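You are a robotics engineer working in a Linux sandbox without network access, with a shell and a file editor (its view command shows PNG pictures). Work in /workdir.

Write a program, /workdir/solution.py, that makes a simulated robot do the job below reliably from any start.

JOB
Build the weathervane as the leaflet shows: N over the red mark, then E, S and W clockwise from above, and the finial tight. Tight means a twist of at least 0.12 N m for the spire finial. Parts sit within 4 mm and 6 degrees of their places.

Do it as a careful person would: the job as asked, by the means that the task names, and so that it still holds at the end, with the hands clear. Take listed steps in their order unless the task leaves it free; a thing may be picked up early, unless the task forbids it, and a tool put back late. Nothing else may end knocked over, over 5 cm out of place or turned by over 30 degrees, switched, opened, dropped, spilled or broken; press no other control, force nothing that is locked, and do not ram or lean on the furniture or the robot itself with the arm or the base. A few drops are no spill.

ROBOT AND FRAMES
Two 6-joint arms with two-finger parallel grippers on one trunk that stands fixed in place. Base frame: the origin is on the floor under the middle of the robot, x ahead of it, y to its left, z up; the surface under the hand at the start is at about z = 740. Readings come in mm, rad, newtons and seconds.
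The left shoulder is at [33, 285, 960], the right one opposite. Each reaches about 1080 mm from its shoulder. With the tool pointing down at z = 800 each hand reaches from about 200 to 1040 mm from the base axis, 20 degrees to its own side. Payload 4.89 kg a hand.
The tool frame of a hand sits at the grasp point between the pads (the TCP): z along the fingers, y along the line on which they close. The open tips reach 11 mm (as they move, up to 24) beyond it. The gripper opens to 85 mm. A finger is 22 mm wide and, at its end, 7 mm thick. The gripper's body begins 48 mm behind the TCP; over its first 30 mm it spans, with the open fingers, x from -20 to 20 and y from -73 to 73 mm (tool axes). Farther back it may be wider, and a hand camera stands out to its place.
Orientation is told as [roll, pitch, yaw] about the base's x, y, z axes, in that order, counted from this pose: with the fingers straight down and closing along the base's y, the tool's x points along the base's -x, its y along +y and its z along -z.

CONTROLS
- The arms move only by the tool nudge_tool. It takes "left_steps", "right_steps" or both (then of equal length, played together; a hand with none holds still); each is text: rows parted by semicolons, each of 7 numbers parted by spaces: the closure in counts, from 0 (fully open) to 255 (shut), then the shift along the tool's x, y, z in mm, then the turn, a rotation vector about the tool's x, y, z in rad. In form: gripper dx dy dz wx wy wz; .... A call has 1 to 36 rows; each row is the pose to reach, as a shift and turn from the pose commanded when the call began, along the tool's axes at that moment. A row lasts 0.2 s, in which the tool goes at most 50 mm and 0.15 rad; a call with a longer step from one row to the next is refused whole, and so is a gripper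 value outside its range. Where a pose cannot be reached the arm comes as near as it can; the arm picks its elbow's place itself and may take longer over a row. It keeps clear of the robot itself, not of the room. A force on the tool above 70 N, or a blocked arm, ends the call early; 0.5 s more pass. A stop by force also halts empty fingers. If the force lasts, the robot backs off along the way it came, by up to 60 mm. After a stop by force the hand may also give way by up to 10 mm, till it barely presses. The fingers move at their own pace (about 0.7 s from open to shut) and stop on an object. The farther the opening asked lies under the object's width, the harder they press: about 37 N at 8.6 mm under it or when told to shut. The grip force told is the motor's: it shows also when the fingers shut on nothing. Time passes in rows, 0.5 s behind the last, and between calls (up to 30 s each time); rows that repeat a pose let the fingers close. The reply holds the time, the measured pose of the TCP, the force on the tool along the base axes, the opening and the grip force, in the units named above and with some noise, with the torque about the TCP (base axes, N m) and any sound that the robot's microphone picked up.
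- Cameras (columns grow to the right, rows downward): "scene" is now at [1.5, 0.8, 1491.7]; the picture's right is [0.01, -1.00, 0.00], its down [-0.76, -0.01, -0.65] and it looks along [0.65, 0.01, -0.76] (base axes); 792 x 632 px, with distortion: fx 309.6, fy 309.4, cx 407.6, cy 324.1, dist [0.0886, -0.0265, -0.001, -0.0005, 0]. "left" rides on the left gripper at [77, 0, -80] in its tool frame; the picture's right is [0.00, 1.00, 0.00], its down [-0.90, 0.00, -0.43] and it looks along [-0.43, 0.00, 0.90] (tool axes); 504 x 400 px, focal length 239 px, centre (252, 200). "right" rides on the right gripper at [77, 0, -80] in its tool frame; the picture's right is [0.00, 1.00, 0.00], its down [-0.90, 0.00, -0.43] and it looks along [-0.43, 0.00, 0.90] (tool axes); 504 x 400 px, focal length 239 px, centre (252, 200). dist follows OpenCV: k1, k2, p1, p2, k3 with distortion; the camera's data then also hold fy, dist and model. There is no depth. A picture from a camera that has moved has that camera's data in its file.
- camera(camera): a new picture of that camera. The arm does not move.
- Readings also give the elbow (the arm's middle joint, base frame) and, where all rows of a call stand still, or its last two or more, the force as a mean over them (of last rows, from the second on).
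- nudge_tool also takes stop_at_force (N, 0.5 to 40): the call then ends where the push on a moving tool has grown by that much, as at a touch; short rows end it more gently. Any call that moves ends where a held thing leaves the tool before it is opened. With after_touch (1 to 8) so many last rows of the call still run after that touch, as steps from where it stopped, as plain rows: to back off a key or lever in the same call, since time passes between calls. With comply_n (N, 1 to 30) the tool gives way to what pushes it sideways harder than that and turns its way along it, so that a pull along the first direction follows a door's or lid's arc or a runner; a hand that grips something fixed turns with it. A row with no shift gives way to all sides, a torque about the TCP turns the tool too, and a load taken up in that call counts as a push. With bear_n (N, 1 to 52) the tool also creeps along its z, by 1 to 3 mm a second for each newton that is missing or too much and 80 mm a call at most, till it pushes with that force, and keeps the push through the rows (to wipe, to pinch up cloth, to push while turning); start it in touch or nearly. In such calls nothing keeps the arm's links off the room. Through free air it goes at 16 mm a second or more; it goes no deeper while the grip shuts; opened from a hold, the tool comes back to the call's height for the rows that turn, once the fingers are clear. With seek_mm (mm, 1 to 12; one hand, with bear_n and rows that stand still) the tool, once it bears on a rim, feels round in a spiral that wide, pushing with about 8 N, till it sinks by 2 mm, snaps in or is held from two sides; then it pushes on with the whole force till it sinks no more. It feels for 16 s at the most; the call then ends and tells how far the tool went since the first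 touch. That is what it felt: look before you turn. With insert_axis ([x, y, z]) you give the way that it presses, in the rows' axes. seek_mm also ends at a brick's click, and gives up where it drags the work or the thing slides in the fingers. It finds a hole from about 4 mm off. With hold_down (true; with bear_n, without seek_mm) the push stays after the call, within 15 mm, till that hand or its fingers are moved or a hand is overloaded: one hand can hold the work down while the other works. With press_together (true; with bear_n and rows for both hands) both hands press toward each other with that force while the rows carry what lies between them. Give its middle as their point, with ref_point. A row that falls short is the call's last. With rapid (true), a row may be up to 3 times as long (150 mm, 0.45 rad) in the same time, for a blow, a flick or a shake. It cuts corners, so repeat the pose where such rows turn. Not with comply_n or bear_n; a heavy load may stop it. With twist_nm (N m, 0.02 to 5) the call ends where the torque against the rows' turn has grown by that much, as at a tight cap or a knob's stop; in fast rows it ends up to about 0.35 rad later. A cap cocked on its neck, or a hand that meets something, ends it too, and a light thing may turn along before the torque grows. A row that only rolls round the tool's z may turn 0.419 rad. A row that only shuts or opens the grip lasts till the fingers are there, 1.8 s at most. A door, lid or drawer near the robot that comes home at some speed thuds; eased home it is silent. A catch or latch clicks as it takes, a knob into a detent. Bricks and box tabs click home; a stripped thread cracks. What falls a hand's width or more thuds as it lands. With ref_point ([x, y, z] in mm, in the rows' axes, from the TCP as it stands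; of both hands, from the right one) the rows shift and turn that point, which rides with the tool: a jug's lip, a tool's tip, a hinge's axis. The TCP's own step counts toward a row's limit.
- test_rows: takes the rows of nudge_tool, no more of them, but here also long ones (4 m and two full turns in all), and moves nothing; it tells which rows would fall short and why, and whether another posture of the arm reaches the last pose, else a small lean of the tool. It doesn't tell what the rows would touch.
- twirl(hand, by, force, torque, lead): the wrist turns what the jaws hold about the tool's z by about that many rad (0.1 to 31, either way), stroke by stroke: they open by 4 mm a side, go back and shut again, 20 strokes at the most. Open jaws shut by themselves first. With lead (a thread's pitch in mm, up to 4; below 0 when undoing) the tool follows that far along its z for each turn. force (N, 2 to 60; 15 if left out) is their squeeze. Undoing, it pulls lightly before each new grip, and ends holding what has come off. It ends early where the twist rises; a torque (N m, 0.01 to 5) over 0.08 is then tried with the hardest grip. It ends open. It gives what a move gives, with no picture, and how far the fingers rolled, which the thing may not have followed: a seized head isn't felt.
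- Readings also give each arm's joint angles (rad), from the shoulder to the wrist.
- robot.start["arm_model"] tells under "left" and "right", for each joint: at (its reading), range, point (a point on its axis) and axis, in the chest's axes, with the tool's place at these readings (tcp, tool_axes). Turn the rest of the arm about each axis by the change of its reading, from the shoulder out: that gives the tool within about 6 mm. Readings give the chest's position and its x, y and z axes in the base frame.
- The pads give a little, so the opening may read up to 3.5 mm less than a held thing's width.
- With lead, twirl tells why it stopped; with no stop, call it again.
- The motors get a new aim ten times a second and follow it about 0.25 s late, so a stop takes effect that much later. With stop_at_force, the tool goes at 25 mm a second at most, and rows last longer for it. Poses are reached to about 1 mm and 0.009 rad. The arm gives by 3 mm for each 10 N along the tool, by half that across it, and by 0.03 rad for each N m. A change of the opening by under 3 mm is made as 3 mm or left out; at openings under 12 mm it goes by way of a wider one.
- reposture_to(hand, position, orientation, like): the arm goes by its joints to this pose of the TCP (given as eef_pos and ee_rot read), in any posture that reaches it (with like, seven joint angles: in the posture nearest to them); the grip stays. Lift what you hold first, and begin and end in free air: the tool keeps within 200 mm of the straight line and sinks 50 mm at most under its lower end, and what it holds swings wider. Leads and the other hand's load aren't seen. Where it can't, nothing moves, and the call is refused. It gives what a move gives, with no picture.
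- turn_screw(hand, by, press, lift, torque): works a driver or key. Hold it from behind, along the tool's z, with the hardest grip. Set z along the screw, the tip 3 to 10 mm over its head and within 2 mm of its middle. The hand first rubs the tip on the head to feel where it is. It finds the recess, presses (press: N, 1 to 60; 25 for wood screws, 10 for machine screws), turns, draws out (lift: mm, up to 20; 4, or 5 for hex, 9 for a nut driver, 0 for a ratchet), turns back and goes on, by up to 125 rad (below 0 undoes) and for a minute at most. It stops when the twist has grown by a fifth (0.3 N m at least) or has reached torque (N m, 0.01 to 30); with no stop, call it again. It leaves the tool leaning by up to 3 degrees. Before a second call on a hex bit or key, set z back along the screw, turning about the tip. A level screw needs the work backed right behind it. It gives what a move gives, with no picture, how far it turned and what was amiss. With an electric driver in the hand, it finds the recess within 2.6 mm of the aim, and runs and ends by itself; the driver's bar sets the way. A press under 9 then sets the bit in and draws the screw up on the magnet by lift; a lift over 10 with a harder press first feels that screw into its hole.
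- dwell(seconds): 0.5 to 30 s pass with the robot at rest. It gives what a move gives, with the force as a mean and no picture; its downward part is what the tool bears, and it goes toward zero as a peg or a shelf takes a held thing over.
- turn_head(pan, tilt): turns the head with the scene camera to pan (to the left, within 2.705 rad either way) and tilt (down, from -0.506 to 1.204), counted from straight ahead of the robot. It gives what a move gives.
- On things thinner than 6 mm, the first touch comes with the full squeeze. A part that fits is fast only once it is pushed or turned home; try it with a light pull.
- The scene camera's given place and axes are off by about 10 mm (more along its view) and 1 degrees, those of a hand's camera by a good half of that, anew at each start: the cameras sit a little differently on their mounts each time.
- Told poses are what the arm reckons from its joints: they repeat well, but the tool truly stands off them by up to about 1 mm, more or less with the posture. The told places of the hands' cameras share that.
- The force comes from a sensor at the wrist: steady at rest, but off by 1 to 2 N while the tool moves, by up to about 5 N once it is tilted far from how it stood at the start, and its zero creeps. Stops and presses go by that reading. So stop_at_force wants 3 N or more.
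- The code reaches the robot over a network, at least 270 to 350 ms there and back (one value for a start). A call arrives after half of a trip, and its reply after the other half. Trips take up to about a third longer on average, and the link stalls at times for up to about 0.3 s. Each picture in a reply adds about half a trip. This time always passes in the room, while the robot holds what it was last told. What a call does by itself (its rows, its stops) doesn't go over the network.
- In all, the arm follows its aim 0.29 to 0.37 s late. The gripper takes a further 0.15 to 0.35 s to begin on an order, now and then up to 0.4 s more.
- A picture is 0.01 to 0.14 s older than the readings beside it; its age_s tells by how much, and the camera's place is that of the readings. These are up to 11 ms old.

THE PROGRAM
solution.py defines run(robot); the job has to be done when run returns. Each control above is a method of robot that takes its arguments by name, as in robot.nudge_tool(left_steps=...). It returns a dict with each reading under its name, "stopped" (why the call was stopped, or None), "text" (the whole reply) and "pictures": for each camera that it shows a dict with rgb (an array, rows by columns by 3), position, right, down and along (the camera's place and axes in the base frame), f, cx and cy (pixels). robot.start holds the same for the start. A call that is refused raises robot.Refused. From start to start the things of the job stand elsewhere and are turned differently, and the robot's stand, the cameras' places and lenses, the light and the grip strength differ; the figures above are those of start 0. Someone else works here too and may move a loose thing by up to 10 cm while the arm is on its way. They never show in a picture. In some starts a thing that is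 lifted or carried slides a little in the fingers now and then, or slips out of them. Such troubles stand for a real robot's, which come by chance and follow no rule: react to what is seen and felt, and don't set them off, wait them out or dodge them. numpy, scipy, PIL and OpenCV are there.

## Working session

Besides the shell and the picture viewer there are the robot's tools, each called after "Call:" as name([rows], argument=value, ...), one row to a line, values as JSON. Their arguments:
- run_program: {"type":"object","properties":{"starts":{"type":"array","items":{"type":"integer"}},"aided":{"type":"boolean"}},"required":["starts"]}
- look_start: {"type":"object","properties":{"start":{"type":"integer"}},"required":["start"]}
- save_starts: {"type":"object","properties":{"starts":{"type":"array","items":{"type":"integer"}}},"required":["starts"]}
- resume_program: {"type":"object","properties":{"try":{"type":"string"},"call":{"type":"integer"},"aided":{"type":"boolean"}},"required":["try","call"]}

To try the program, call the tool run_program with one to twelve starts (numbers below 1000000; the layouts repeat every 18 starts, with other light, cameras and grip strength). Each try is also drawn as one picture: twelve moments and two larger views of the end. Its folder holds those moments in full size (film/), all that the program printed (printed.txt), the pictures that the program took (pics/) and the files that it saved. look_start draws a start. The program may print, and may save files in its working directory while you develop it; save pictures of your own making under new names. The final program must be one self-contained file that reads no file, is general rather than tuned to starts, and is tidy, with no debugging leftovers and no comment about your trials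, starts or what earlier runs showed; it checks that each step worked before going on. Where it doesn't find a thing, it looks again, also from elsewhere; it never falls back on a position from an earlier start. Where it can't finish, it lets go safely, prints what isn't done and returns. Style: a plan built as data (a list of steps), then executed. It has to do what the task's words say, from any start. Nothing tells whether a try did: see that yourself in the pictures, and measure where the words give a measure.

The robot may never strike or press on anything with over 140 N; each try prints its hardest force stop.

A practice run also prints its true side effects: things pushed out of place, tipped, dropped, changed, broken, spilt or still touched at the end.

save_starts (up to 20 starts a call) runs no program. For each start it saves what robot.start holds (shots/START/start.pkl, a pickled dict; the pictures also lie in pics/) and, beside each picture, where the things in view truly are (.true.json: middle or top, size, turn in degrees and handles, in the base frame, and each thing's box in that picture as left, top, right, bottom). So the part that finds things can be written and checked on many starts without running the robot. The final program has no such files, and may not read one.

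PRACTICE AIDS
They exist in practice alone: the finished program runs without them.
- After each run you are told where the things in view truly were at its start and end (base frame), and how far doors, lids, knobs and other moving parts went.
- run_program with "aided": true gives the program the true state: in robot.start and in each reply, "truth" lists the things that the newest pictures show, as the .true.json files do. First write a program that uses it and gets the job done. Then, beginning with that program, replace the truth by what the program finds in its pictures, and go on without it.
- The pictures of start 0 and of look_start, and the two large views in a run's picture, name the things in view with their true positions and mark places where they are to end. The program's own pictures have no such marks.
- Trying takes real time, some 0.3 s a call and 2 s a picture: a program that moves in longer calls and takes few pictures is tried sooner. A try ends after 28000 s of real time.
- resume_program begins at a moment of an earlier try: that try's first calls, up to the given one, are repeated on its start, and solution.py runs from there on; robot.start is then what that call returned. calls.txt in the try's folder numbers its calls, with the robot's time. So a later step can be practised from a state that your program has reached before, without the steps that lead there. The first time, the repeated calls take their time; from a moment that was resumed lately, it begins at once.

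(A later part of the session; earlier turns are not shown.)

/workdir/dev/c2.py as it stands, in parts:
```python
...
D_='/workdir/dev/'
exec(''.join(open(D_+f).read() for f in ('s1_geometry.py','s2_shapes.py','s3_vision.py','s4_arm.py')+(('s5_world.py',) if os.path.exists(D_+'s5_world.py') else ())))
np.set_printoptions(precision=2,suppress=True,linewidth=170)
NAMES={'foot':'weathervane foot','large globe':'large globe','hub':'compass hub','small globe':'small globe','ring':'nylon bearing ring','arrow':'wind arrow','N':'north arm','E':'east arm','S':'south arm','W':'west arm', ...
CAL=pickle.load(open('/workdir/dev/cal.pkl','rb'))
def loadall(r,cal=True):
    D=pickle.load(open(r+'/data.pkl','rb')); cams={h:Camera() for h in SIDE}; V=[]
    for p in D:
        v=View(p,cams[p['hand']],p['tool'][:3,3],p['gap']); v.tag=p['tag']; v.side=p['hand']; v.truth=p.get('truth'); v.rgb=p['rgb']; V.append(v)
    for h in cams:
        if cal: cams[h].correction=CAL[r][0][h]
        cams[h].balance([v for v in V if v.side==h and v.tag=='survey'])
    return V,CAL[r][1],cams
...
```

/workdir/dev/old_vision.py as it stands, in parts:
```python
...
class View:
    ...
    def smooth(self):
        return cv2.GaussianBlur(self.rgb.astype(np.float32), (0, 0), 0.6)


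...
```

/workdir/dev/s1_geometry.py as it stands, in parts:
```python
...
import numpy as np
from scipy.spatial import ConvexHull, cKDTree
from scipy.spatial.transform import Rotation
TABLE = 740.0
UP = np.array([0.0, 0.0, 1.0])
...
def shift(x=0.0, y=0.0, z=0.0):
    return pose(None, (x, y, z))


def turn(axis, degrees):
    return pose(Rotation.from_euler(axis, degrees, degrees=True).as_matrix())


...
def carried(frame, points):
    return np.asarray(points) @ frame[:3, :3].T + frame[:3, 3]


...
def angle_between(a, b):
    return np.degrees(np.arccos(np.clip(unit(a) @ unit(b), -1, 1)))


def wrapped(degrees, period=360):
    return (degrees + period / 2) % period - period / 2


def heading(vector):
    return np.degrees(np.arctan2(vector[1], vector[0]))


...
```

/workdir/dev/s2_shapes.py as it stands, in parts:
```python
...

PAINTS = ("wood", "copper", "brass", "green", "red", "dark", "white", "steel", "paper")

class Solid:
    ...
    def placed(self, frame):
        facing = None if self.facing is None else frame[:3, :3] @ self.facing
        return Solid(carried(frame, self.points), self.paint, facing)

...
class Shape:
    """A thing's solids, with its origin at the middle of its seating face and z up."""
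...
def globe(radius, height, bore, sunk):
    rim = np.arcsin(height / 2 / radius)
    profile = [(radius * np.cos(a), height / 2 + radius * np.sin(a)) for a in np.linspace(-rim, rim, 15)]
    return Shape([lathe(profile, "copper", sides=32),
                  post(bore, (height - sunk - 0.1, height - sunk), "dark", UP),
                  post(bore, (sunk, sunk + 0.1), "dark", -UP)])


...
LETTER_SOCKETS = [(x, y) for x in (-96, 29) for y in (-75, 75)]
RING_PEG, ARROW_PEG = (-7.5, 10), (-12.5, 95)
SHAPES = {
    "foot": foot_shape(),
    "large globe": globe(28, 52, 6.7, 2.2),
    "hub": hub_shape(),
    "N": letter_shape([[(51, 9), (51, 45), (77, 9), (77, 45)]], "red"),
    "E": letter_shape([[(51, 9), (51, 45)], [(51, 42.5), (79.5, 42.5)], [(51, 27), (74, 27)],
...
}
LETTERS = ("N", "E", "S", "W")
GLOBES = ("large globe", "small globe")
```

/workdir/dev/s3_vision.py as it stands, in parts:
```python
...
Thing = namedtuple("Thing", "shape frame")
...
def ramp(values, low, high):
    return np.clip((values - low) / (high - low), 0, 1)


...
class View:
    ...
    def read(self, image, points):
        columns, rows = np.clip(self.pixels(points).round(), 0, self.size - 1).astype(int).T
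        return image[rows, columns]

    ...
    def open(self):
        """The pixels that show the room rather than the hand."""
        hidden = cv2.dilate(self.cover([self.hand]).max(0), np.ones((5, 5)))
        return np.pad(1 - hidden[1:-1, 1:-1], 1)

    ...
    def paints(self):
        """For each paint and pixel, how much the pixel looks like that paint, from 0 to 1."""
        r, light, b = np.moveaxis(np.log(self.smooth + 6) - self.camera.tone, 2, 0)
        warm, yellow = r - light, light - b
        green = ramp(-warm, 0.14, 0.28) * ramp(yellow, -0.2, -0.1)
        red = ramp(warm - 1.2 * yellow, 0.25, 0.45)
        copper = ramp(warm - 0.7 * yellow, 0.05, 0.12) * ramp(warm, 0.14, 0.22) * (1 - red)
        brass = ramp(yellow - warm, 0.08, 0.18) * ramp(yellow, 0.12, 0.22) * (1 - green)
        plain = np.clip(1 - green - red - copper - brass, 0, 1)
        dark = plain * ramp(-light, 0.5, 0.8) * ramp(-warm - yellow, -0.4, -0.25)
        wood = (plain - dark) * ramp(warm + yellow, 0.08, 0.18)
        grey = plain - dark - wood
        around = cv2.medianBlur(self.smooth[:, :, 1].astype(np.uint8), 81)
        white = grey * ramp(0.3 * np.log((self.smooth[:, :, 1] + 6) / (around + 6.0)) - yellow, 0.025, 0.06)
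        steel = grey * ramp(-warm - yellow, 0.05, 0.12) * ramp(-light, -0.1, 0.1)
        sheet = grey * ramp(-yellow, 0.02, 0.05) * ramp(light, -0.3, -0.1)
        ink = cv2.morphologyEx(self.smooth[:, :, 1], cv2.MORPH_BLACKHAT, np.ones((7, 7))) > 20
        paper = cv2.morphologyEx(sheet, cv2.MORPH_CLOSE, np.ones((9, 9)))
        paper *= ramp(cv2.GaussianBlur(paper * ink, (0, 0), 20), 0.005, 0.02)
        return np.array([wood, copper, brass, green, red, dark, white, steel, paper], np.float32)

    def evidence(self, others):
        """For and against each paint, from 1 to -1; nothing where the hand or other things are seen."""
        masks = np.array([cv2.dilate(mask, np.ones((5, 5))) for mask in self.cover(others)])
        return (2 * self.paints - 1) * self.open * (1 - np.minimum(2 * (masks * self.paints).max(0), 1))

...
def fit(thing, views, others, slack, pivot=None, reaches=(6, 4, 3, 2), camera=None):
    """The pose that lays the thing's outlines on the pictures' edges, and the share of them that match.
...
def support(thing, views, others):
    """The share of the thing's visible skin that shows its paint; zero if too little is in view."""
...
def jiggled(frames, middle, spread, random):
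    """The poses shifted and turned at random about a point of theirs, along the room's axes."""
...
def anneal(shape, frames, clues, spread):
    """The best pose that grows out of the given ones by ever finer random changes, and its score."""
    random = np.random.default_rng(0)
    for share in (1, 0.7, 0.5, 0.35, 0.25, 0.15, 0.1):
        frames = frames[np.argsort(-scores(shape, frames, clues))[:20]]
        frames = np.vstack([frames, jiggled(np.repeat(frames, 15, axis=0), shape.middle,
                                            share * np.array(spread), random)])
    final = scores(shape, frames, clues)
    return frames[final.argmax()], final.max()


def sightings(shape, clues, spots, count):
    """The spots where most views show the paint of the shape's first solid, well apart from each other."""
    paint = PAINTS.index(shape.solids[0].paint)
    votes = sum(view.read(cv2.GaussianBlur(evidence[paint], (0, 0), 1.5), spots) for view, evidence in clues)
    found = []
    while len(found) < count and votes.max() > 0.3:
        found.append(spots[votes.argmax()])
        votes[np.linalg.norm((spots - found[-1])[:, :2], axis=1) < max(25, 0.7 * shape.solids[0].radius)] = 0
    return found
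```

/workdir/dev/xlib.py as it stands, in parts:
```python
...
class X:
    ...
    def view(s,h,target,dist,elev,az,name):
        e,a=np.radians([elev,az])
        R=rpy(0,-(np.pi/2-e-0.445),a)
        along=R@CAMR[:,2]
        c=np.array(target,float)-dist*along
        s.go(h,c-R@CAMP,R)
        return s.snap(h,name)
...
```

View /tmp/a.png

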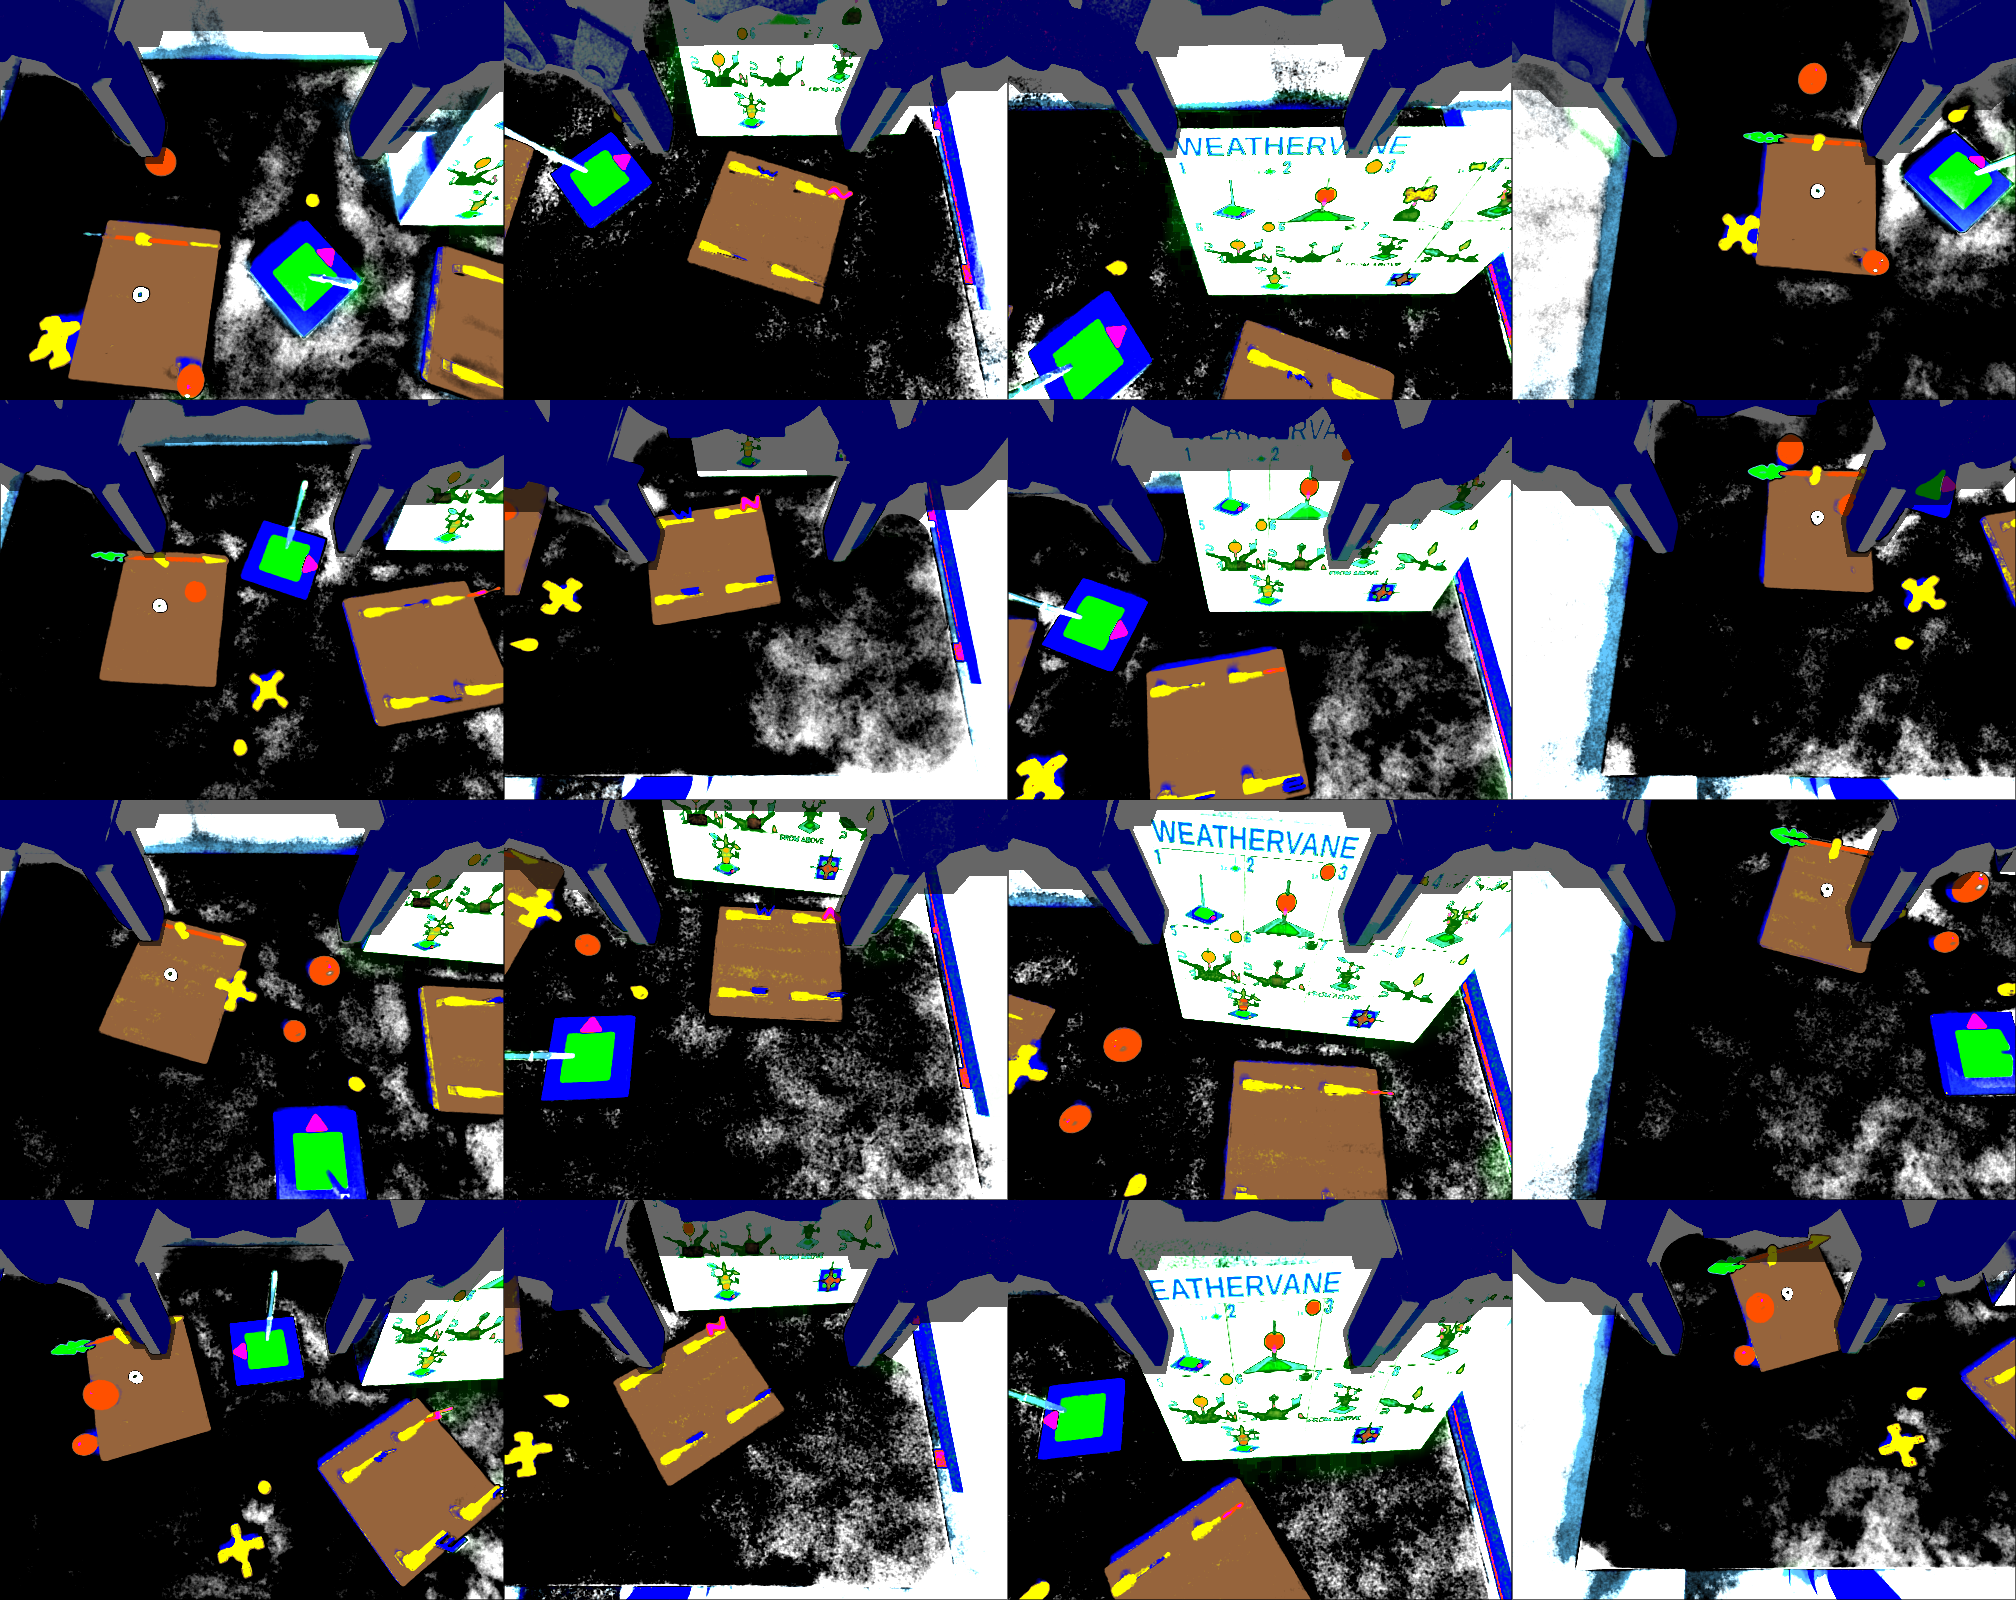

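```bash
cd /workdir/dev; python - <<'E'
s=open('s3_vision.py').read()
s=s.replace('''        around = cv2.medianBlur(self.smooth[:, :, 1].astype(np.uint8), 81)
        white = grey * ramp(0.3 * np.log((self.smooth[:, :, 1] + 6) / (around + 6.0)) - yellow, 0.025, 0.06)
''','''        around = cv2.medianBlur(self.smooth[:, :, 1].astype(np.uint8), 81) + 6.0
        white = grey * ramp(0.3 * np.log((self.smooth[:, :, 1] + 6) / around) - yellow, 0.04, 0.08)
''')
old=s[s.index('def sightings('):]
s=s.replace(old,'''def sightings(shape, clues, spots, count):
    """The spots of a grid where most views show the paint of the shape's first solid."""
    solid = shape.solids[0]
    flat = spots.reshape(-1, 3)
    votes = sum(view.read(evidence[PAINTS.index(solid.paint)], flat) for view, evidence in clues)
    blur = solid.radius / 3 / np.linalg.norm(spots[1, 0, 0] - spots[0, 0, 0])
    votes = cv2.GaussianBlur(np.maximum(votes, 0).reshape(spots.shape[:3]), (0, 0), blur).ravel()
    found = []
    while len(found) < count and votes.max() > 0.1:
        found.append(flat[votes.argmax()])
        votes[np.linalg.norm((flat - found[-1])[:, :2], axis=1) < max(30, solid.radius)] = 0
    return found
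''')
open('s3_vision.py','w').write(s)
s=open('s2_shapes.py').read()
s=s.replace('''LETTERS = ("N", "E", "S", "W")
GLOBES = ("large globe", "small globe")
''','''LETTERS = ("N", "E", "S", "W")
GLOBES = ("large globe", "small globe")
FLAT = ("foot", "leaflet", "globe board", "letter board")
STOCK = {"globe board": [(SHAPES["ring"], shift(*RING_PEG, 28)), (SHAPES["arrow"], shift(*ARROW_PEG, 32))],
         "letter board": [(Shape(SHAPES["N"].solids[:3]), shift(x, y, 36)) for x, y in LETTER_SOCKETS]}
''')
open('s2_shapes.py','w').write(s)
E
cat > s5_world.py <<'E'
# ---------------------------------------------------------------- the bench

UPRIGHT = [np.eye(4)]
ANYHOW = UPRIGHT + [turn("x", 90), turn("x", -90), turn("y", 90), turn("y", -90), turn("x", 180)]


def stocked(name):
    """A board with what its pegs usually hold, which tells its ends apart; any other thing as it is."""
    if name not in STOCK:
        return SHAPES[name]
    return Shape(SHAPES[name].solids[:1]
                 + [solid.placed(place) for shape, place in STOCK[name] for solid in shape.solids])


class Bench:
    """Where the things on the table are, as far as the pictures have shown it."""

    def __init__(self):
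        self.frames = {}
        self.low, self.high = np.array([250.0, -700.0]), np.array([1250.0, 700.0])

    def things(self, but=()):
        return [Thing(SHAPES[name], frame) for name, frame in self.frames.items() if name not in but]

    def refine(self, name, frame, views, reaches=(6, 4, 3, 2)):
        """The fitted pose, and how well it explains the pictures, from 0 to 1."""
        shape, others = SHAPES[name], self.things([name])
        slack = (10, 10, 0.3, 0.01, 0.01, 5) if name in FLAT else (5, 5, 5, 8, 8, 8)
        frame, matched = fit(Thing(shape, frame), views, others, slack, reaches=reaches)
        return frame, matched, support(Thing(shape, frame), views, others)

    def search(self, names, views, postures=UPRIGHT, near=None, radius=150):
        """Looks for things that resemble each other; returns candidates (score, name, pose), the best first."""
        clues = [(view, view.evidence(self.things([*names, *STOCK]))) for view in views]
        first, flat = stocked(names[0]), names[0] in FLAT
        low, high = (self.low, self.high) if near is None else (near[:2] - radius, near[:2] + radius)
        step = 10 if flat else 4
        heights = [first.middle[2]] if flat else (6, 18, 30, 42, 54)
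        spots = np.stack(np.meshgrid(np.arange(low[0], high[0], step), np.arange(low[1], high[1], step),
                                     TABLE + np.array(heights), indexing="ij"), axis=3)
        size = first.solids[0].radius
        spread = (size / 5, size / 5, 0, 0, 0, 8) if flat else (4, 4, 4, 7, 7, 10)
        random = np.random.default_rng(0)
        found = []
        for spot, posture, name in product(sightings(first, clues, spots, len(names) + 2), postures, names):
            shape = stocked(name)
            frames = np.array([shift(*spot) @ turn("z", yaw) @ posture @ shift(*-shape.middle)
                               for yaw in range(0, 360, 6)])
            frames = jiggled(np.repeat(frames, 12, axis=0), shape.middle, spread, random)
            frame, score = anneal(shape, frames, clues, spread)
            found.append((score, name, frame))
        return sorted(found, key=lambda candidate: -candidate[0])
E
cat > /tmp/v8.py <<'E'
exec(open('/workdir/dev/c2.py').read())
def err(n,f,P):
    m=SHAPES[n].middle; d=carried(f,m)-carried(P[n],m); tilt=angle_between(f[:3,2],P[n][:3,2]); y=wrapped(heading(f[:3,0])-heading(P[n][:3,0]),90 if n=='hub' else 360)
    return '%4.1f/%2.0f/%3.0f'%(np.linalg.norm(d),tilt,y if n not in GLOBES+('ring','finial') else 0)
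for r in list(CAL)[int(sys.argv[1]):int(sys.argv[2])]:
    V,P,c=loadall(r); S=[v for v in V if v.tag=='survey']; B=Bench(); print(r,len(S))
    for names in (['foot'],['leaflet'],['globe board'],['letter board'],['arrow'],list(LETTERS),['hub'],['large globe'],['small globe'],['finial'],['ring']):
        t=time.time(); F=B.search(names,S); t=time.time()-t
        for n in names:
            G=[f for f in F if f[1]==n]
            if not G: print(n,'none'); continue
            f,m,s=B.refine(n,G[0][2],S); B.frames[n]=f
            print('  %-12s %.1fs'%(n,t),[int(g[0]) for g in G[:4]],err(n,G[0][2],P),'->',err(n,f,P),'m %.2f s %.2f'%(m,s))
E
python /tmp/v8.py 0 3
```

```text
/workdir/runs/005_start0 6
  foot         0.5s [505, 504, 375]  0.1/ 0/  0 ->  0.6/ 0/ -0 m 0.92 s 0.88
  leaflet      0.4s [25, 21, 20] 193.6/ 0/-49 -> 191.4/ 0/-48 m 0.09 s 0.76
  globe board  0.4s [216, 216, 165] 45.4/ 0/177 -> 43.9/ 0/180 m 0.56 s 0.88
  letter board 0.4s [258, 94, 93]  1.3/ 0/  0 ->  1.4/ 0/  0 m 0.85 s 0.77
  arrow        0.5s [46, -104, -235]  1.4/ 4/  0 ->  1.3/ 1/  0 m 0.71 s 0.56
  N            2.5s [120, 92, 63, 56]  2.9/10/ -4 ->  0.5/ 6/ -1 m 0.87 s 0.86
  E            2.5s [130, 100, 88, 76] 150.3/ 5/ -0 -> 149.8/ 3/  0 m 0.70 s 0.68
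  S            2.5s [98, 74, 61, 53] 195.5/ 6/  1 -> 195.3/ 5/  1 m 0.74 s 0.65
  W            2.5s [167, 116, 85, 66]  1.8/ 2/ -0 ->  0.6/ 1/ -0 m 0.78 s 0.78
  hub          0.4s [106, -115, -278] 10.9/32/  4 ->  7.5/27/  4 m 0.40 s 0.60
  large globe  0.5s [209, 189, -27]  2.1/51/  0 ->  1.3/50/  0 m 0.98 s 0.81
  small globe  0.5s [156, 28, 25]  1.4/51/  0 ->  0.5/51/  0 m 0.88 s 0.78
  finial       0.5s [464, 232, 144]  1.7/ 7/  0 ->  1.3/ 3/  0 m 0.93 s 0.90
  ring         0.5s [575, 574, 573] 653.3/21/  0 -> 656.3/21/  0 m 0.05 s 1.00
/workdir/runs/005_start6 6
  foot         0.4s [383, 381, 381]  1.3/ 0/  3 ->  0.9/ 0/  0 m 0.91 s 0.87
  leaflet      0.4s [32, 32, 24] 70.8/ 0/-12 -> 70.5/ 0/-14 m 0.06 s 0.95
  globe board  0.4s [407, 405, 184]  2.9/ 0/  0 ->  1.0/ 0/  0 m 0.84 s 0.84
  letter board 0.4s [392, 85, 83]  0.2/ 0/ -1 ->  0.1/ 0/ -0 m 0.80 s 0.82
  arrow        0.5s [-103, -175, -265] 311.9/62/169 -> 309.3/68/172 m 0.12 s 0.44
  N            2.5s [100, 96, 91, 58]  3.1/ 2/  1 ->  1.8/ 1/  0 m 0.70 s 0.68
  E            2.5s [184, 32, 24, 8] 123.1/ 3/ -1 -> 124.4/ 1/ -0 m 0.77 s 0.78
  S            2.5s [182, -4, -13, -38]  1.6/ 2/  0 ->  1.9/ 1/ -0 m 0.84 s 0.78
  W            2.5s [163, 60, 50, 28] 193.3/ 5/ -2 -> 193.9/ 4/ -1 m 0.62 s 0.74
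  hub          0.4s [16, -17, -252]  7.8/40/  2 ->  2.2/16/  0 m 0.52 s 0.56
  large globe  0.5s [154, 150, -91] 12.6/45/  0 ->  4.0/46/  0 m 0.78 s 0.84
  small globe  0.5s [164, -162, -195]  1.9/34/  0 ->  2.1/33/  0 m 0.88 s 0.68
  finial       0.5s [346, 275, 265]  2.5/ 6/  0 ->  1.9/ 1/  0 m 0.93 s 0.86
  ring         0.5s [503, 492, 359] 651.0/23/  0 -> 650.7/23/  0 m 0.18 s 0.97
/workdir/runs/008_start19 6
  foot         0.4s [421, 420, 417]  0.7/ 0/  1 ->  1.0/ 0/  0 m 0.91 s 0.90
  leaflet      0.4s [27, 27, 26] 163.1/ 0/-36 -> 162.8/ 0/-36 m 0.12 s 0.74
  globe board  0.4s [411, 199, 179]  1.3/ 0/  0 ->  0.9/ 0/ -0 m 0.87 s 0.86
  letter board 0.4s [339, 130, 128]  0.9/ 0/ -1 ->  0.7/ 0/ -0 m 0.88 s 0.81
  arrow        0.5s [-55, -132, -245] 187.7/59/  1 -> 185.4/59/ -0 m 0.13 s 0.34
  N            2.5s [120, 73, 71, 64]  1.6/ 2/ -2 ->  0.4/ 0/ -0 m 0.84 s 0.75
  E            2.5s [143, 139, 72, 57] 150.5/ 7/  1 -> 149.2/ 5/  1 m 0.71 s 0.68
  S            2.5s [110, 107, 55, 19] 126.4/ 2/ -1 -> 125.0/ 2/ -0 m 0.76 s 0.70
  W            2.5s [187, 129, 69, 44]  3.0/ 6/ -1 ->  1.2/ 1/ -0 m 0.81 s 0.79
  hub          0.4s [78, -253, -312]  7.1/ 7/ -5 ->  0.7/ 1/  0 m 0.73 s 0.61
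  large globe  0.5s [153, 149, -88]  6.2/59/  0 ->  0.8/58/  0 m 0.94 s 0.78
  small globe  0.5s [196, -239, -276]  1.1/49/  0 ->  0.8/47/  0 m 0.91 s 0.65
  finial       0.5s [521, 217, 109]  1.0/ 1/  0 ->  1.2/ 1/  0 m 0.93 s 0.91
  ring         0.5s [719, 707, 703] 367.6/16/  0 -> 364.1/16/  0 m 0.21 s 0.98
```

```bash
cd /workdir/dev; python - <<'E'
s=open('s3_vision.py').read()
s=s.replace('''        return np.array([wood, copper, brass, green, red, dark, white, steel, paper], np.float32)
''','''        closed = cv2.morphologyEx(light, cv2.MORPH_CLOSE, np.ones((31, 31)))
        hole = ramp(closed - light, 0.25, 0.55) * ramp(-light, 0.6, 1.0)
        return np.array([wood, copper * (1 - hole / 2), brass, green, red, dark, white, steel, paper, hole],
                        np.float32)
''')
s=s.replace('(2 * self.paints - 1) * self.open','(self.paints - 0.3) * self.open').replace('from 1 to -1; nothing','nothing').replace('For and against each paint, nothing','What speaks for and against each paint; nothing')
open('s3_vision.py','w').write(s)
s=open('s2_shapes.py').read()
s=s.replace('"steel", "paper")','"steel", "paper", "hole")').replace('"dark", UP','"hole", UP').replace('"dark", -UP','"hole", -UP')
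s=s[:s.index('STOCK = {')]+'''STOCK = {"globe board": [(("ring",), shift(*RING_PEG, 28)), (("arrow",), shift(*ARROW_PEG, 32))],
         "letter board": [(LETTERS, shift(x, y, 36)) for x, y in LETTER_SOCKETS]}


'''
open('s2_shapes.py','w').write(s)
s=open('s1_geometry.py').read()
s=s.replace('from scipy.spatial import C','from scipy.optimize import linear_sum_assignment\nfrom scipy.spatial import C')
open('s1_geometry.py','w').write(s)
E
cat > s5_world.py <<'E'
# ---------------------------------------------------------------- the bench

UPRIGHT = [np.eye(4)]
ANYHOW = UPRIGHT + [turn("x", 90), turn("x", -90), turn("y", 90), turn("y", -90), turn("x", 180)]


@lru_cache(maxsize=None)
def telltale(name):
    """The solids by which a thing is sought. What a board's pegs hold tells its ends apart."""
    if name not in FLAT[1:]:
        return SHAPES[name]
    return Shape(SHAPES[name].solids[:1]
                 + [SHAPES[names[0]].solids[0].placed(place) for names, place in STOCK.get(name, ())])


class Bench:
    """Where the things on the table are, as far as the pictures have shown it."""

    def __init__(self):
        self.frames = {}
        self.low, self.high = np.array([250.0, -700.0]), np.array([1250.0, 700.0])

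    def things(self, but=()):
        return [Thing(SHAPES[name], frame) for name, frame in self.frames.items() if name not in but]

    def refine(self, name, frame, views, but=(), reaches=(6, 4, 3, 2)):
        """The fitted pose, and how well it explains the pictures, from 0 to 1."""
        shape, others = SHAPES[name], self.things([name, *but])
        slack = (10, 10, 0.3, 0.01, 0.01, 5) if name in FLAT else (5, 5, 5, 8, 8, 8)
        frame, matched = fit(Thing(shape, frame), views, others, slack, reaches=reaches)
        return frame, matched * support(Thing(shape, frame), views, others)

    def places(self, names, clues):
        """Where to try for such things: on the pegs that usually hold them, and where their paint is seen."""
        shape, flat = telltale(names[0]), names[0] in FLAT
        places = [carried(self.frames[board] @ place, shape.middle) for board in STOCK if board in self.frames
                  for held, place in STOCK[board] if names[0] in held]
        axes = [np.arange(low, high, 10 if flat else 4) for low, high in zip(self.low, self.high)]
        heights = TABLE + np.array([shape.middle[2]] if flat else (6, 18, 30, 42, 54))
        spots = np.stack(np.meshgrid(*axes, heights, indexing="ij"), axis=3)
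        return places + [spot for spot in sightings(shape, clues, spots, len(names) + 2)
                         if all(np.linalg.norm(spot - place) > 25 for place in places)]

    def settle(self, name, place, clues, postures):
        """The pose near a place that the clues speak for most, for each posture."""
        shape = telltale(name)
        size = shape.solids[0].radius
        spread = (size / 8, size / 8, 0, 0, 0, 8) if name in FLAT else (4, 4, 4, 7, 7, 10)
        random = np.random.default_rng(0)
        found = []
        for posture in postures:
            frames = np.array([shift(*place) @ turn("z", yaw) @ posture @ shift(*-shape.middle)
                               for yaw in range(0, 360, 6)])
            frames = jiggled(np.repeat(frames, 12, axis=0), shape.middle, spread, random)
            found.append(anneal(shape, frames, clues, spread))
        return [frame for frame, _ in sorted(found, key=lambda pair: -pair[1])]

    def find(self, names, views, postures=UPRIGHT):
        """Looks all over the table for things that resemble each other; returns those that it found."""
        clues = [(view, view.evidence(self.things([*names, *STOCK]))) for view in views]
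        tries = [[max((self.refine(name, frame, views, names)
                       for frame in self.settle(name, place, clues, postures)[:3]), key=lambda pair: pair[1])
                  for name in names] for place in self.places(names, clues)]
        merits = np.array([[merit for _, merit in row] for row in tries]).reshape(-1, len(names))
        self.merits = merits
        found = {names[k]: tries[i][k][0] for i, k in zip(*linear_sum_assignment(-merits)) if merits[i, k] > 0.0}
        self.frames.update(found)
        return found
E
python - <<'E'
s=open('/workdir/dev/s3_vision.py').read()
s=s.replace('''        frames = np.vstack([frames, jiggled(np.repeat(frames, 15, axis=0), shape.middle,
                                            share * np.array(spread), random)])
''','''        quarters = [frames[:3] @ shift(*shape.middle) @ turn("z", a) @ shift(*-shape.middle) for a in (90, 180, 270)]
        parents = np.repeat(np.vstack([frames, *quarters]), 10, axis=0)
        frames = np.vstack([frames, *quarters, jiggled(parents, shape.middle, share * np.array(spread), random)])
''')
open('/workdir/dev/s3_vision.py','w').write(s)
E
cat > /tmp/v8.py <<'E'
exec(open('/workdir/dev/c2.py').read())
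def err(n,f,P):
    m=SHAPES[n].middle; d=carried(f,m)-carried(P[n],m); tilt=angle_between(f[:3,2],P[n][:3,2]); y=wrapped(heading(f[:3,0])-heading(P[n][:3,0]),90 if n=='hub' else 360)
    return '%.0f/%.0f/%.0f'%(np.linalg.norm(d),tilt,y if n not in GLOBES+('ring','finial') else 0)
for r in list(CAL)[int(sys.argv[1]):int(sys.argv[2])]:
    V,P,c=loadall(r); S=[v for v in V if v.tag=='survey']; B=Bench(); o=[]; t=time.time()
    for names in (['foot'],['leaflet'],['globe board'],['letter board'],['arrow'],list(LETTERS),['hub'],['large globe'],['small globe'],['finial'],['ring']):
        F=B.find(names,S); M=np.sort(B.merits,axis=0)[::-1]
        for k,n in enumerate(names): o.append('%s %s %s'%(n[:1]+n[-2:-1] if len(n)>1 else n,err(n,F[n],P) if n in F else 'none',str((M[:3,k]*100).astype(int)).replace('  ',' ')))
    print(r[-7:],'%.0fs'%(time.time()-t),' | '.join(o),flush=True)
E
(python /tmp/v8.py 0 5 > /tmp/o1 &  python /tmp/v8.py 5 10 > /tmp/o2; wait; cat /tmp/o1 /tmp/o2)
```

```text
_start0 21s fo 1/0/-0 [80 80 15] | le 36/0/-12 [11 11 6] | gr 2/0/-0 [70 70 35] | lr 1/0/0 [64 20 14] | ao 1/1/0 [49 5 3] | N 0/2/-1 [68 39 38] | E 151/11/-1 [54 48 40] | S 127/2/-0 [52 46 27] | W 0/0/0 [61 54 49] | hu 1/2/0 [79 78 2] | lb 1/3/0 [85 85 12] | sb 1/4/0 [79 71 0] | fa 1/2/0 [84 35 28] | rn 3/8/0 [71 28 3]
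_start6 20s fo 1/0/-0 [79 79 79] | le 2/0/-0 [71 71] | gr 1/0/0 [70 70 22] | lr 0/0/-0 [66 9 3] | ao 3/2/0 [54 3 3] | N 2/1/0 [47 33 28] | E 1/1/0 [60 57 45] | S 1/0/0 [64 51 40] | W 1/1/0 [56 54 48] | hu 2/1/-0 [72 70 70] | lb 2/40/0 [65 63 9] | sb 2/5/0 [85 0 0] | fa 2/1/0 [78] | rn 4/9/0 [78 4 1]
start19 16s fo 1/0/0 [81 81 81] | le 1/0/-0 [53 53 14] | gr 1/0/-0 [74 74 43] | lr 1/0/-0 [71 24 22] | ao 1/2/-0 [53 5 2] | N 1/0/-0 [62 36 30] | E 2/1/-0 [56 50 47] | S 1/0/-0 [54 53 45] | W 1/1/-0 [64 58 54] | hu 0/1/0 [73 67 2] | lb 1/6/0 [90 90 14] | sb 1/3/0 [84 83 0] | fa 1/1/0 [85 0 0] | rn 2/5/0 [78 2 1]
start20 15s fo 0/0/-0 [87 87 87] | le 6/0/-3 [27 9 7] | gr 0/0/0 [79 44 14] | lr 1/0/-0 [64 12 8] | ao 1/2/0 [53 7 4] | N 2/1/-0 [59 33 28] | E 1/1/-1 [62 54 53] | S 1/1/-0 [55 53 50] | W 0/0/0 [66 48 47] | hu 1/3/-0 [77 75 1] | lb 1/2/0 [88 87 14] | sb 1/5/0 [79 0 0] | fa 1/1/0 [77] | rn 1/2/0 [77 29 2]
start25 14s fo 1/0/-0 [85 84 84] | le 3/0/-0 [63 63 7] | gr 2/0/1 [76 76 34] | lr 0/0/0 [71 12 7] | ao 2/2/0 [48 6 5] | N 1/1/0 [63 39 27] | E 1/1/1 [51 46 46] | S 2/2/1 [44 43 43] | W 1/2/1 [64 51 42] | hu 2/0/-0 [68 52 51] | lb 1/3/0 [82 80 13] | sb 3/3/0 [69 67 0] | fa 2/2/0 [76] | rn 4/5/0 [68 18 2]
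start27 20s fo 0/0/0 [77 77 77] | le 33/0/-7 [10 6] | gr 0/0/-0 [69 69 37] | lr 1/0/-1 [71 43 43] | ao 1/2/0 [42 4 3] | N 1/0/-1 [60 41 34] | E 2/1/-0 [58 56 51] | S 1/0/0 [58 54 52] | W 1/1/-0 [70 55 53] | hu 1/0/-0 [67 31 9] | lb 1/3/0 [88 28 9] | sb 2/7/0 [82 54 1] | fa 2/2/0 [76 2] | rn 1/8/0 [79 32 21]
start30 17s fo 0/0/0 [81 81 81] | le 2/0/0 [65 36 35] | gr 1/0/-0 [82 44 25] | lr 1/0/-0 [70 60 46] | ao 1/3/-0 [65 7 6] | N 1/1/0 [55 44 34] | E 1/1/-0 [66 62 49] | S 1/0/0 [67 57 47] | W 1/1/1 [60 55 52] | hu 1/2/0 [79 17 5] | lb 1/1/0 [86 86 84] | sb 12/3/0 [95 0 0] | fa 0/0/0 [89 0 0] | rn 1/5/0 [62 6 4]
start31 17s fo 1/0/-0 [65 65 65] | le 38/0/0 [30 30 13] | gr 1/0/0 [62 43 9] | lr 1/0/0 [72 14 7] | ao 2/2/-0 [52 5 4] | N 2/1/0 [60 37 36] | E 126/6/-1 [61 54 38] | S 126/4/0 [51 50 37] | W 1/1/1 [53 52 49] | hu 2/1/-1 [56 56 2] | lb 2/4/0 [68 68 10] | sb 2/3/0 [63 0 0] | fa 2/1/0 [71 2 0] | rn 2/4/0 [69 2 1]
start34 15s fo 1/0/-0 [82 82 82] | le 3/0/0 [55 37 4] | gr 1/0/-0 [60 25 24] | lr 1/0/-0 [70 32 8] | ao 1/3/-1 [63 8 5] | N 2/1/-1 [71 35 33] | E 1/2/0 [64 62 51] | S 1/2/0 [65 59 51] | W 1/1/-0 [75 60 57] | hu 1/2/-0 [79 78 3] | lb 3/1/0 [88 88 7] | sb 2/5/0 [86 85 4] | fa 2/3/0 [84 16 0] | rn 1/7/0 [79 28 0]
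start35 15s fo 1/0/-0 [81 81 0] | le 41/0/-13 [12 11 11] | gr 1/0/-1 [67 67 26] | lr 1/0/0 [64 13 9] | ao 1/2/-1 [62 5 3] | N 2/0/-0 [55 43 35] | E 3/1/-0 [59 57 51] | S 3/2/-1 [61 53 45] | W 1/6/1 [61 48 37] | hu 1/1/0 [73 13 1] | lb 1/1/0 [88 88 17] | sb 1/1/0 [82 80 0] | fa 2/1/0 [79] | rn 1/2/0 [78 32 21]
```

```bash
cd /workdir/dev; cat > /tmp/v9.py <<'E'
exec(open('/workdir/dev/c2.py').read())
def err(n,f,P):
    m=SHAPES[n].middle; d=carried(f,m)-carried(P[n],m); tilt=angle_between(f[:3,2],P[n][:3,2]); y=wrapped(heading(f[:3,0])-heading(P[n][:3,0]),90 if n=='hub' else 360)
    return '%.1f/%.0f/%.0f'%(np.linalg.norm(d),tilt,y if n not in GLOBES+('ring','finial') else 0)
rng=np.random.default_rng(1)
for r in list(CAL)[int(sys.argv[1]):int(sys.argv[2])]:
    V,P,c=loadall(r); B=Bench(); B.frames=dict(P); o=[]
    S=[v for v in V if v.tag=='survey']; clues=[(v,v.evidence([])) for v in S]
    for pl in B.places(['leaflet'],clues):
        f=B.settle('leaflet',pl,clues,UPRIGHT)[0]; g,m=B.refine('leaflet',f,S,reaches=(24,16,12,8,5,3,2)); o.append('le %s>%s %d'%(err('leaflet',f,P),err('leaflet',g,P),m*100))
    for n in NAMES:
        vs=[v for v in V if v.tag==NAMES[n]]
        if not vs: continue
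        m=SHAPES[n].middle
        f,me=B.refine(n,jiggled(P[n][None],m,(1.5,1.5,1.5,3,3,3),rng)[0],vs)
        t=''
        if n in 'ESW': t=str([int(100*B.refine(k,f,vs,[n])[1]) for k in 'ESW' if k!=n])
        o.append('%s %s %d%s'%(n[:1]+n[-2:-1] if len(n)>1 else n,err(n,f,P),me*100,t))
    print(r[-7:],' | '.join(o),flush=True)
E
(python /tmp/v9.py 0 5 > /tmp/o1 &  python /tmp/v9.py 5 10 > /tmp/o2; wait; cat /tmp/o1 /tmp/o2)
```

```text
_start0 le 41.8/0/-12>0.4/0/-0 56 | le 40.9/0/-12>0.4/0/-0 55 | le 119.7/0/-22>121.7/0/-24 6 | lb 0.7/1/0 90 | hu 0.6/1/-0 74 | sb 0.7/3/0 84 | rn 0.6/1/0 77 | ao 0.9/2/0 57 | N 0.8/0/0 74 | E 1.3/1/0 65[49, 38] | S 1.8/2/-0 45[50, 40] | W 1.0/1/1 70[39, 37] | fa 1.2/1/0 88
_start6 le 6.3/0/-3>2.4/0/-0 72 | le 6.0/0/-3>2.4/0/-0 71 | lb 0.9/2/0 46 | hu 0.1/0/0 70 | sb 1.0/5/0 79 | rn 0.5/4/0 57 | ao 1.7/2/0 58 | N 0.7/0/-0 76 | E 1.1/0/-0 75[55, 40] | S 1.0/0/-0 76[65, 43] | W 0.7/1/0 81[45, 43] | fa 0.6/0/0 82
start19 le 12.7/0/-3>0.8/0/-0 53 | le 10.2/0/-3>0.8/0/-0 53 | le 49.0/0/13>0.9/0/-0 53 | lb 0.5/5/0 74 | hu 0.1/0/0 83 | sb 0.3/0/0 86 | rn 0.5/1/0 52 | ao 0.9/2/-0 50 | N 1.3/1/-1 81 | E 1.2/1/-0 79[62, 45] | S 1.2/0/-0 77[66, 47] | W 1.5/1/-0 84[49, 47] | fa 0.6/0/0 88
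start20 le 45.8/0/-13>2.5/0/-0 57 | le 45.0/0/-13>2.5/0/-0 57 | le 20.2/0/-6>2.4/0/-0 57 | lb 0.7/4/0 85 | hu 0.8/2/-0 71 | sb 0.5/1/0 86 | rn 0.6/1/0 73 | ao 1.0/7/-1 13 | N 0.7/1/-0 81 | E 1.5/0/-0 79[61, 45] | S 1.3/0/-0 81[69, 46] | W 1.5/1/-0 86[48, 44] | fa 0.6/1/0 80
start25 le 5.5/0/-5>2.9/0/-0 63 | le 8.1/0/-10>3.0/0/-0 63 | le 128.3/0/-52>143.7/0/-57 10 | lb 0.5/1/0 91 | hu 0.1/0/-0 75 | sb 1.6/3/0 71 | rn 1.0/2/0 54 | ao 1.1/3/-4 20 | N 0.7/0/0 70 | E 1.4/1/-0 75[57, 39] | S 0.9/1/-0 74[60, 39] | W 1.4/0/1 76[39, 39] | fa 0.3/1/0 87
start27 le 34.5/0/-11>2.8/0/1 66 | le 122.8/0/-25>121.2/0/-20 3 | lb 0.5/1/0 87 | hu 0.1/0/-0 73 | sb 0.5/2/0 87 | rn 0.4/1/0 55 | ao 0.9/2/0 49 | N 0.8/1/-1 69 | E 1.0/1/-1 80[60, 46] | S 1.3/1/-1 79[65, 47] | W 0.9/1/-0 83[48, 45]
start30 le 25.3/0/-2>2.0/0/0 65 | le 2.3/0/0>2.0/0/0 65 | le 25.6/0/-2>2.0/0/0 65 | lb 0.4/0/0 89 | hu 0.1/0/-0 82 | sb 1.4/3/0 85 | rn 0.8/1/0 79 | ao 1.6/4/-1 47 | N 0.5/1/0 75 | E 1.1/2/-1 74[59, 41] | S 1.3/1/0 71[61, 44] | W 0.7/0/-0 77[43, 41] | fa 1.0/0/0 91
start31 le 43.5/0/-4>3.4/0/0 52 | le 45.1/0/-5>3.4/0/0 51 | le 46.8/0/-14>3.5/0/0 52 | lb 1.2/5/0 78 | hu 0.5/1/1 67 | sb 0.2/3/0 85 | rn 0.4/0/0 58 | ao 1.3/1/1 48 | N 1.1/0/0 77 | E 1.5/4/1 58[62, 45] | S 0.9/1/0 73[63, 43] | W 1.4/1/1 79[42, 41] | fa 1.5/1/0 87
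start34 le 29.0/0/-1>3.5/0/0 54 | le 13.6/0/1>3.5/0/0 55 | le 81.9/0/23>65.6/0/0 32 | lb 0.4/5/0 77 | hu 0.2/0/-0 71 | sb 0.8/5/0 82 | rn 1.1/2/0 69 | ao 1.0/1/-0 49 | N 1.2/0/-0 75 | E 1.6/1/-0 82[64, 47] | S 2.2/1/-0 77[68, 48] | W 1.3/1/-0 87[52, 50] | fa 0.9/0/0 92
start35 le 46.7/0/-14>0.9/0/-0 52 | le 48.6/0/-14>0.9/0/-0 52 | le 48.9/0/-18>0.9/0/-0 52 | lb 1.3/0/0 89 | hu 0.2/1/0 75 | sb 0.8/4/0 86 | rn 1.0/2/0 79 | ao 0.9/2/-1 56 | N 0.7/1/-0 73 | E 3.8/14/-2 17[16, 23] | S 0.8/1/-1 76[64, 43] | W 0.8/0/-0 78[43, 40] | fa 0.9/1/0 86
```

```bash
cd /workdir/dev; cat > /tmp/v10.py <<'E'
exec(open('/workdir/dev/c2.py').read())
def profile(views,axis,sign,lines,along):
    steps=[]
    for view in views:
        r,g,b=np.moveaxis(np.log(cv2.GaussianBlur(view.smooth,(0,0),1)+6)-view.camera.tone,2,0)
        like=np.exp(-((r-b)/0.08)**2-(g/0.6)**2); op=view.open
        spots=np.stack(np.meshgrid(lines,along,[TABLE],indexing='ij'),3).reshape(-1,3)[:,[axis,1-axis,2]]
        d=np.eye(3)[axis]*sign*12
        s=view.read(like,spots-d)-view.read(like,spots+d); ok=view.read(op,spots-d)*view.read(op,spots+d)
        steps.append(np.stack([s*ok,ok]).reshape(2,len(lines),-1).sum(2))
    s,n=sum(steps); return s/(n+10)
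for r in list(CAL):
    V,P,c=loadall(r,False); S=[v for v in V if v.tag=='survey']; o=[]
    for axis,sign,lines,along in ((1,1,np.arange(480,850,4),np.arange(400,1000,10)),(1,-1,np.arange(-900,-450,4),np.arange(400,1000,10)),(0,1,np.arange(950,1400,4),np.arange(-300,520,10)),(0,-1,np.arange(100,500,4),np.arange(-500,500,10))):
        p=profile(S,axis,sign,lines,along); k=p.argmax(); o.append('%d (%.2f, %.2f)'%(lines[k],p[k],p[abs(lines-lines[k])>40].max()))
    print(r[-7:],o)
E
python /tmp/v10.py
```

```text
_start0 ['596 (0.69, 0.01)', '-704 (0.49, 0.04)', '1082 (0.76, 0.03)', '364 (0.02, 0.00)']
_start6 ['588 (0.77, 0.02)', '-692 (0.63, 0.06)', '1126 (0.66, 0.05)', '272 (0.70, 0.06)']
start19 ['592 (0.74, 0.04)', '-708 (0.58, 0.02)', '1082 (0.45, 0.03)', '252 (0.02, 0.01)']
start20 ['660 (0.58, 0.03)', '-648 (0.49, 0.12)', '1146 (0.36, 0.03)', '276 (0.68, 0.00)']
start25 ['536 (0.73, 0.07)', '-756 (0.67, 0.02)', '1206 (0.51, 0.18)', '364 (0.68, 0.02)']
start27 ['652 (0.75, 0.03)', '-660 (0.64, 0.02)', '1170 (0.50, 0.05)', '312 (0.64, 0.02)']
start30 ['748 (0.75, 0.02)', '-540 (0.64, 0.03)', '1082 (0.29, 0.06)', '476 (0.06, 0.02)']
start31 ['608 (0.68, 0.02)', '-700 (0.51, 0.02)', '1094 (0.49, 0.02)', '472 (0.03, 0.02)']
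start34 ['740 (0.81, 0.01)', '-552 (0.65, 0.03)', '1230 (0.49, 0.16)', '368 (0.61, 0.01)']
start35 ['644 (0.79, 0.02)', '-660 (0.49, 0.03)', '1122 (0.64, 0.08)', '272 (0.40, 0.03)']
```

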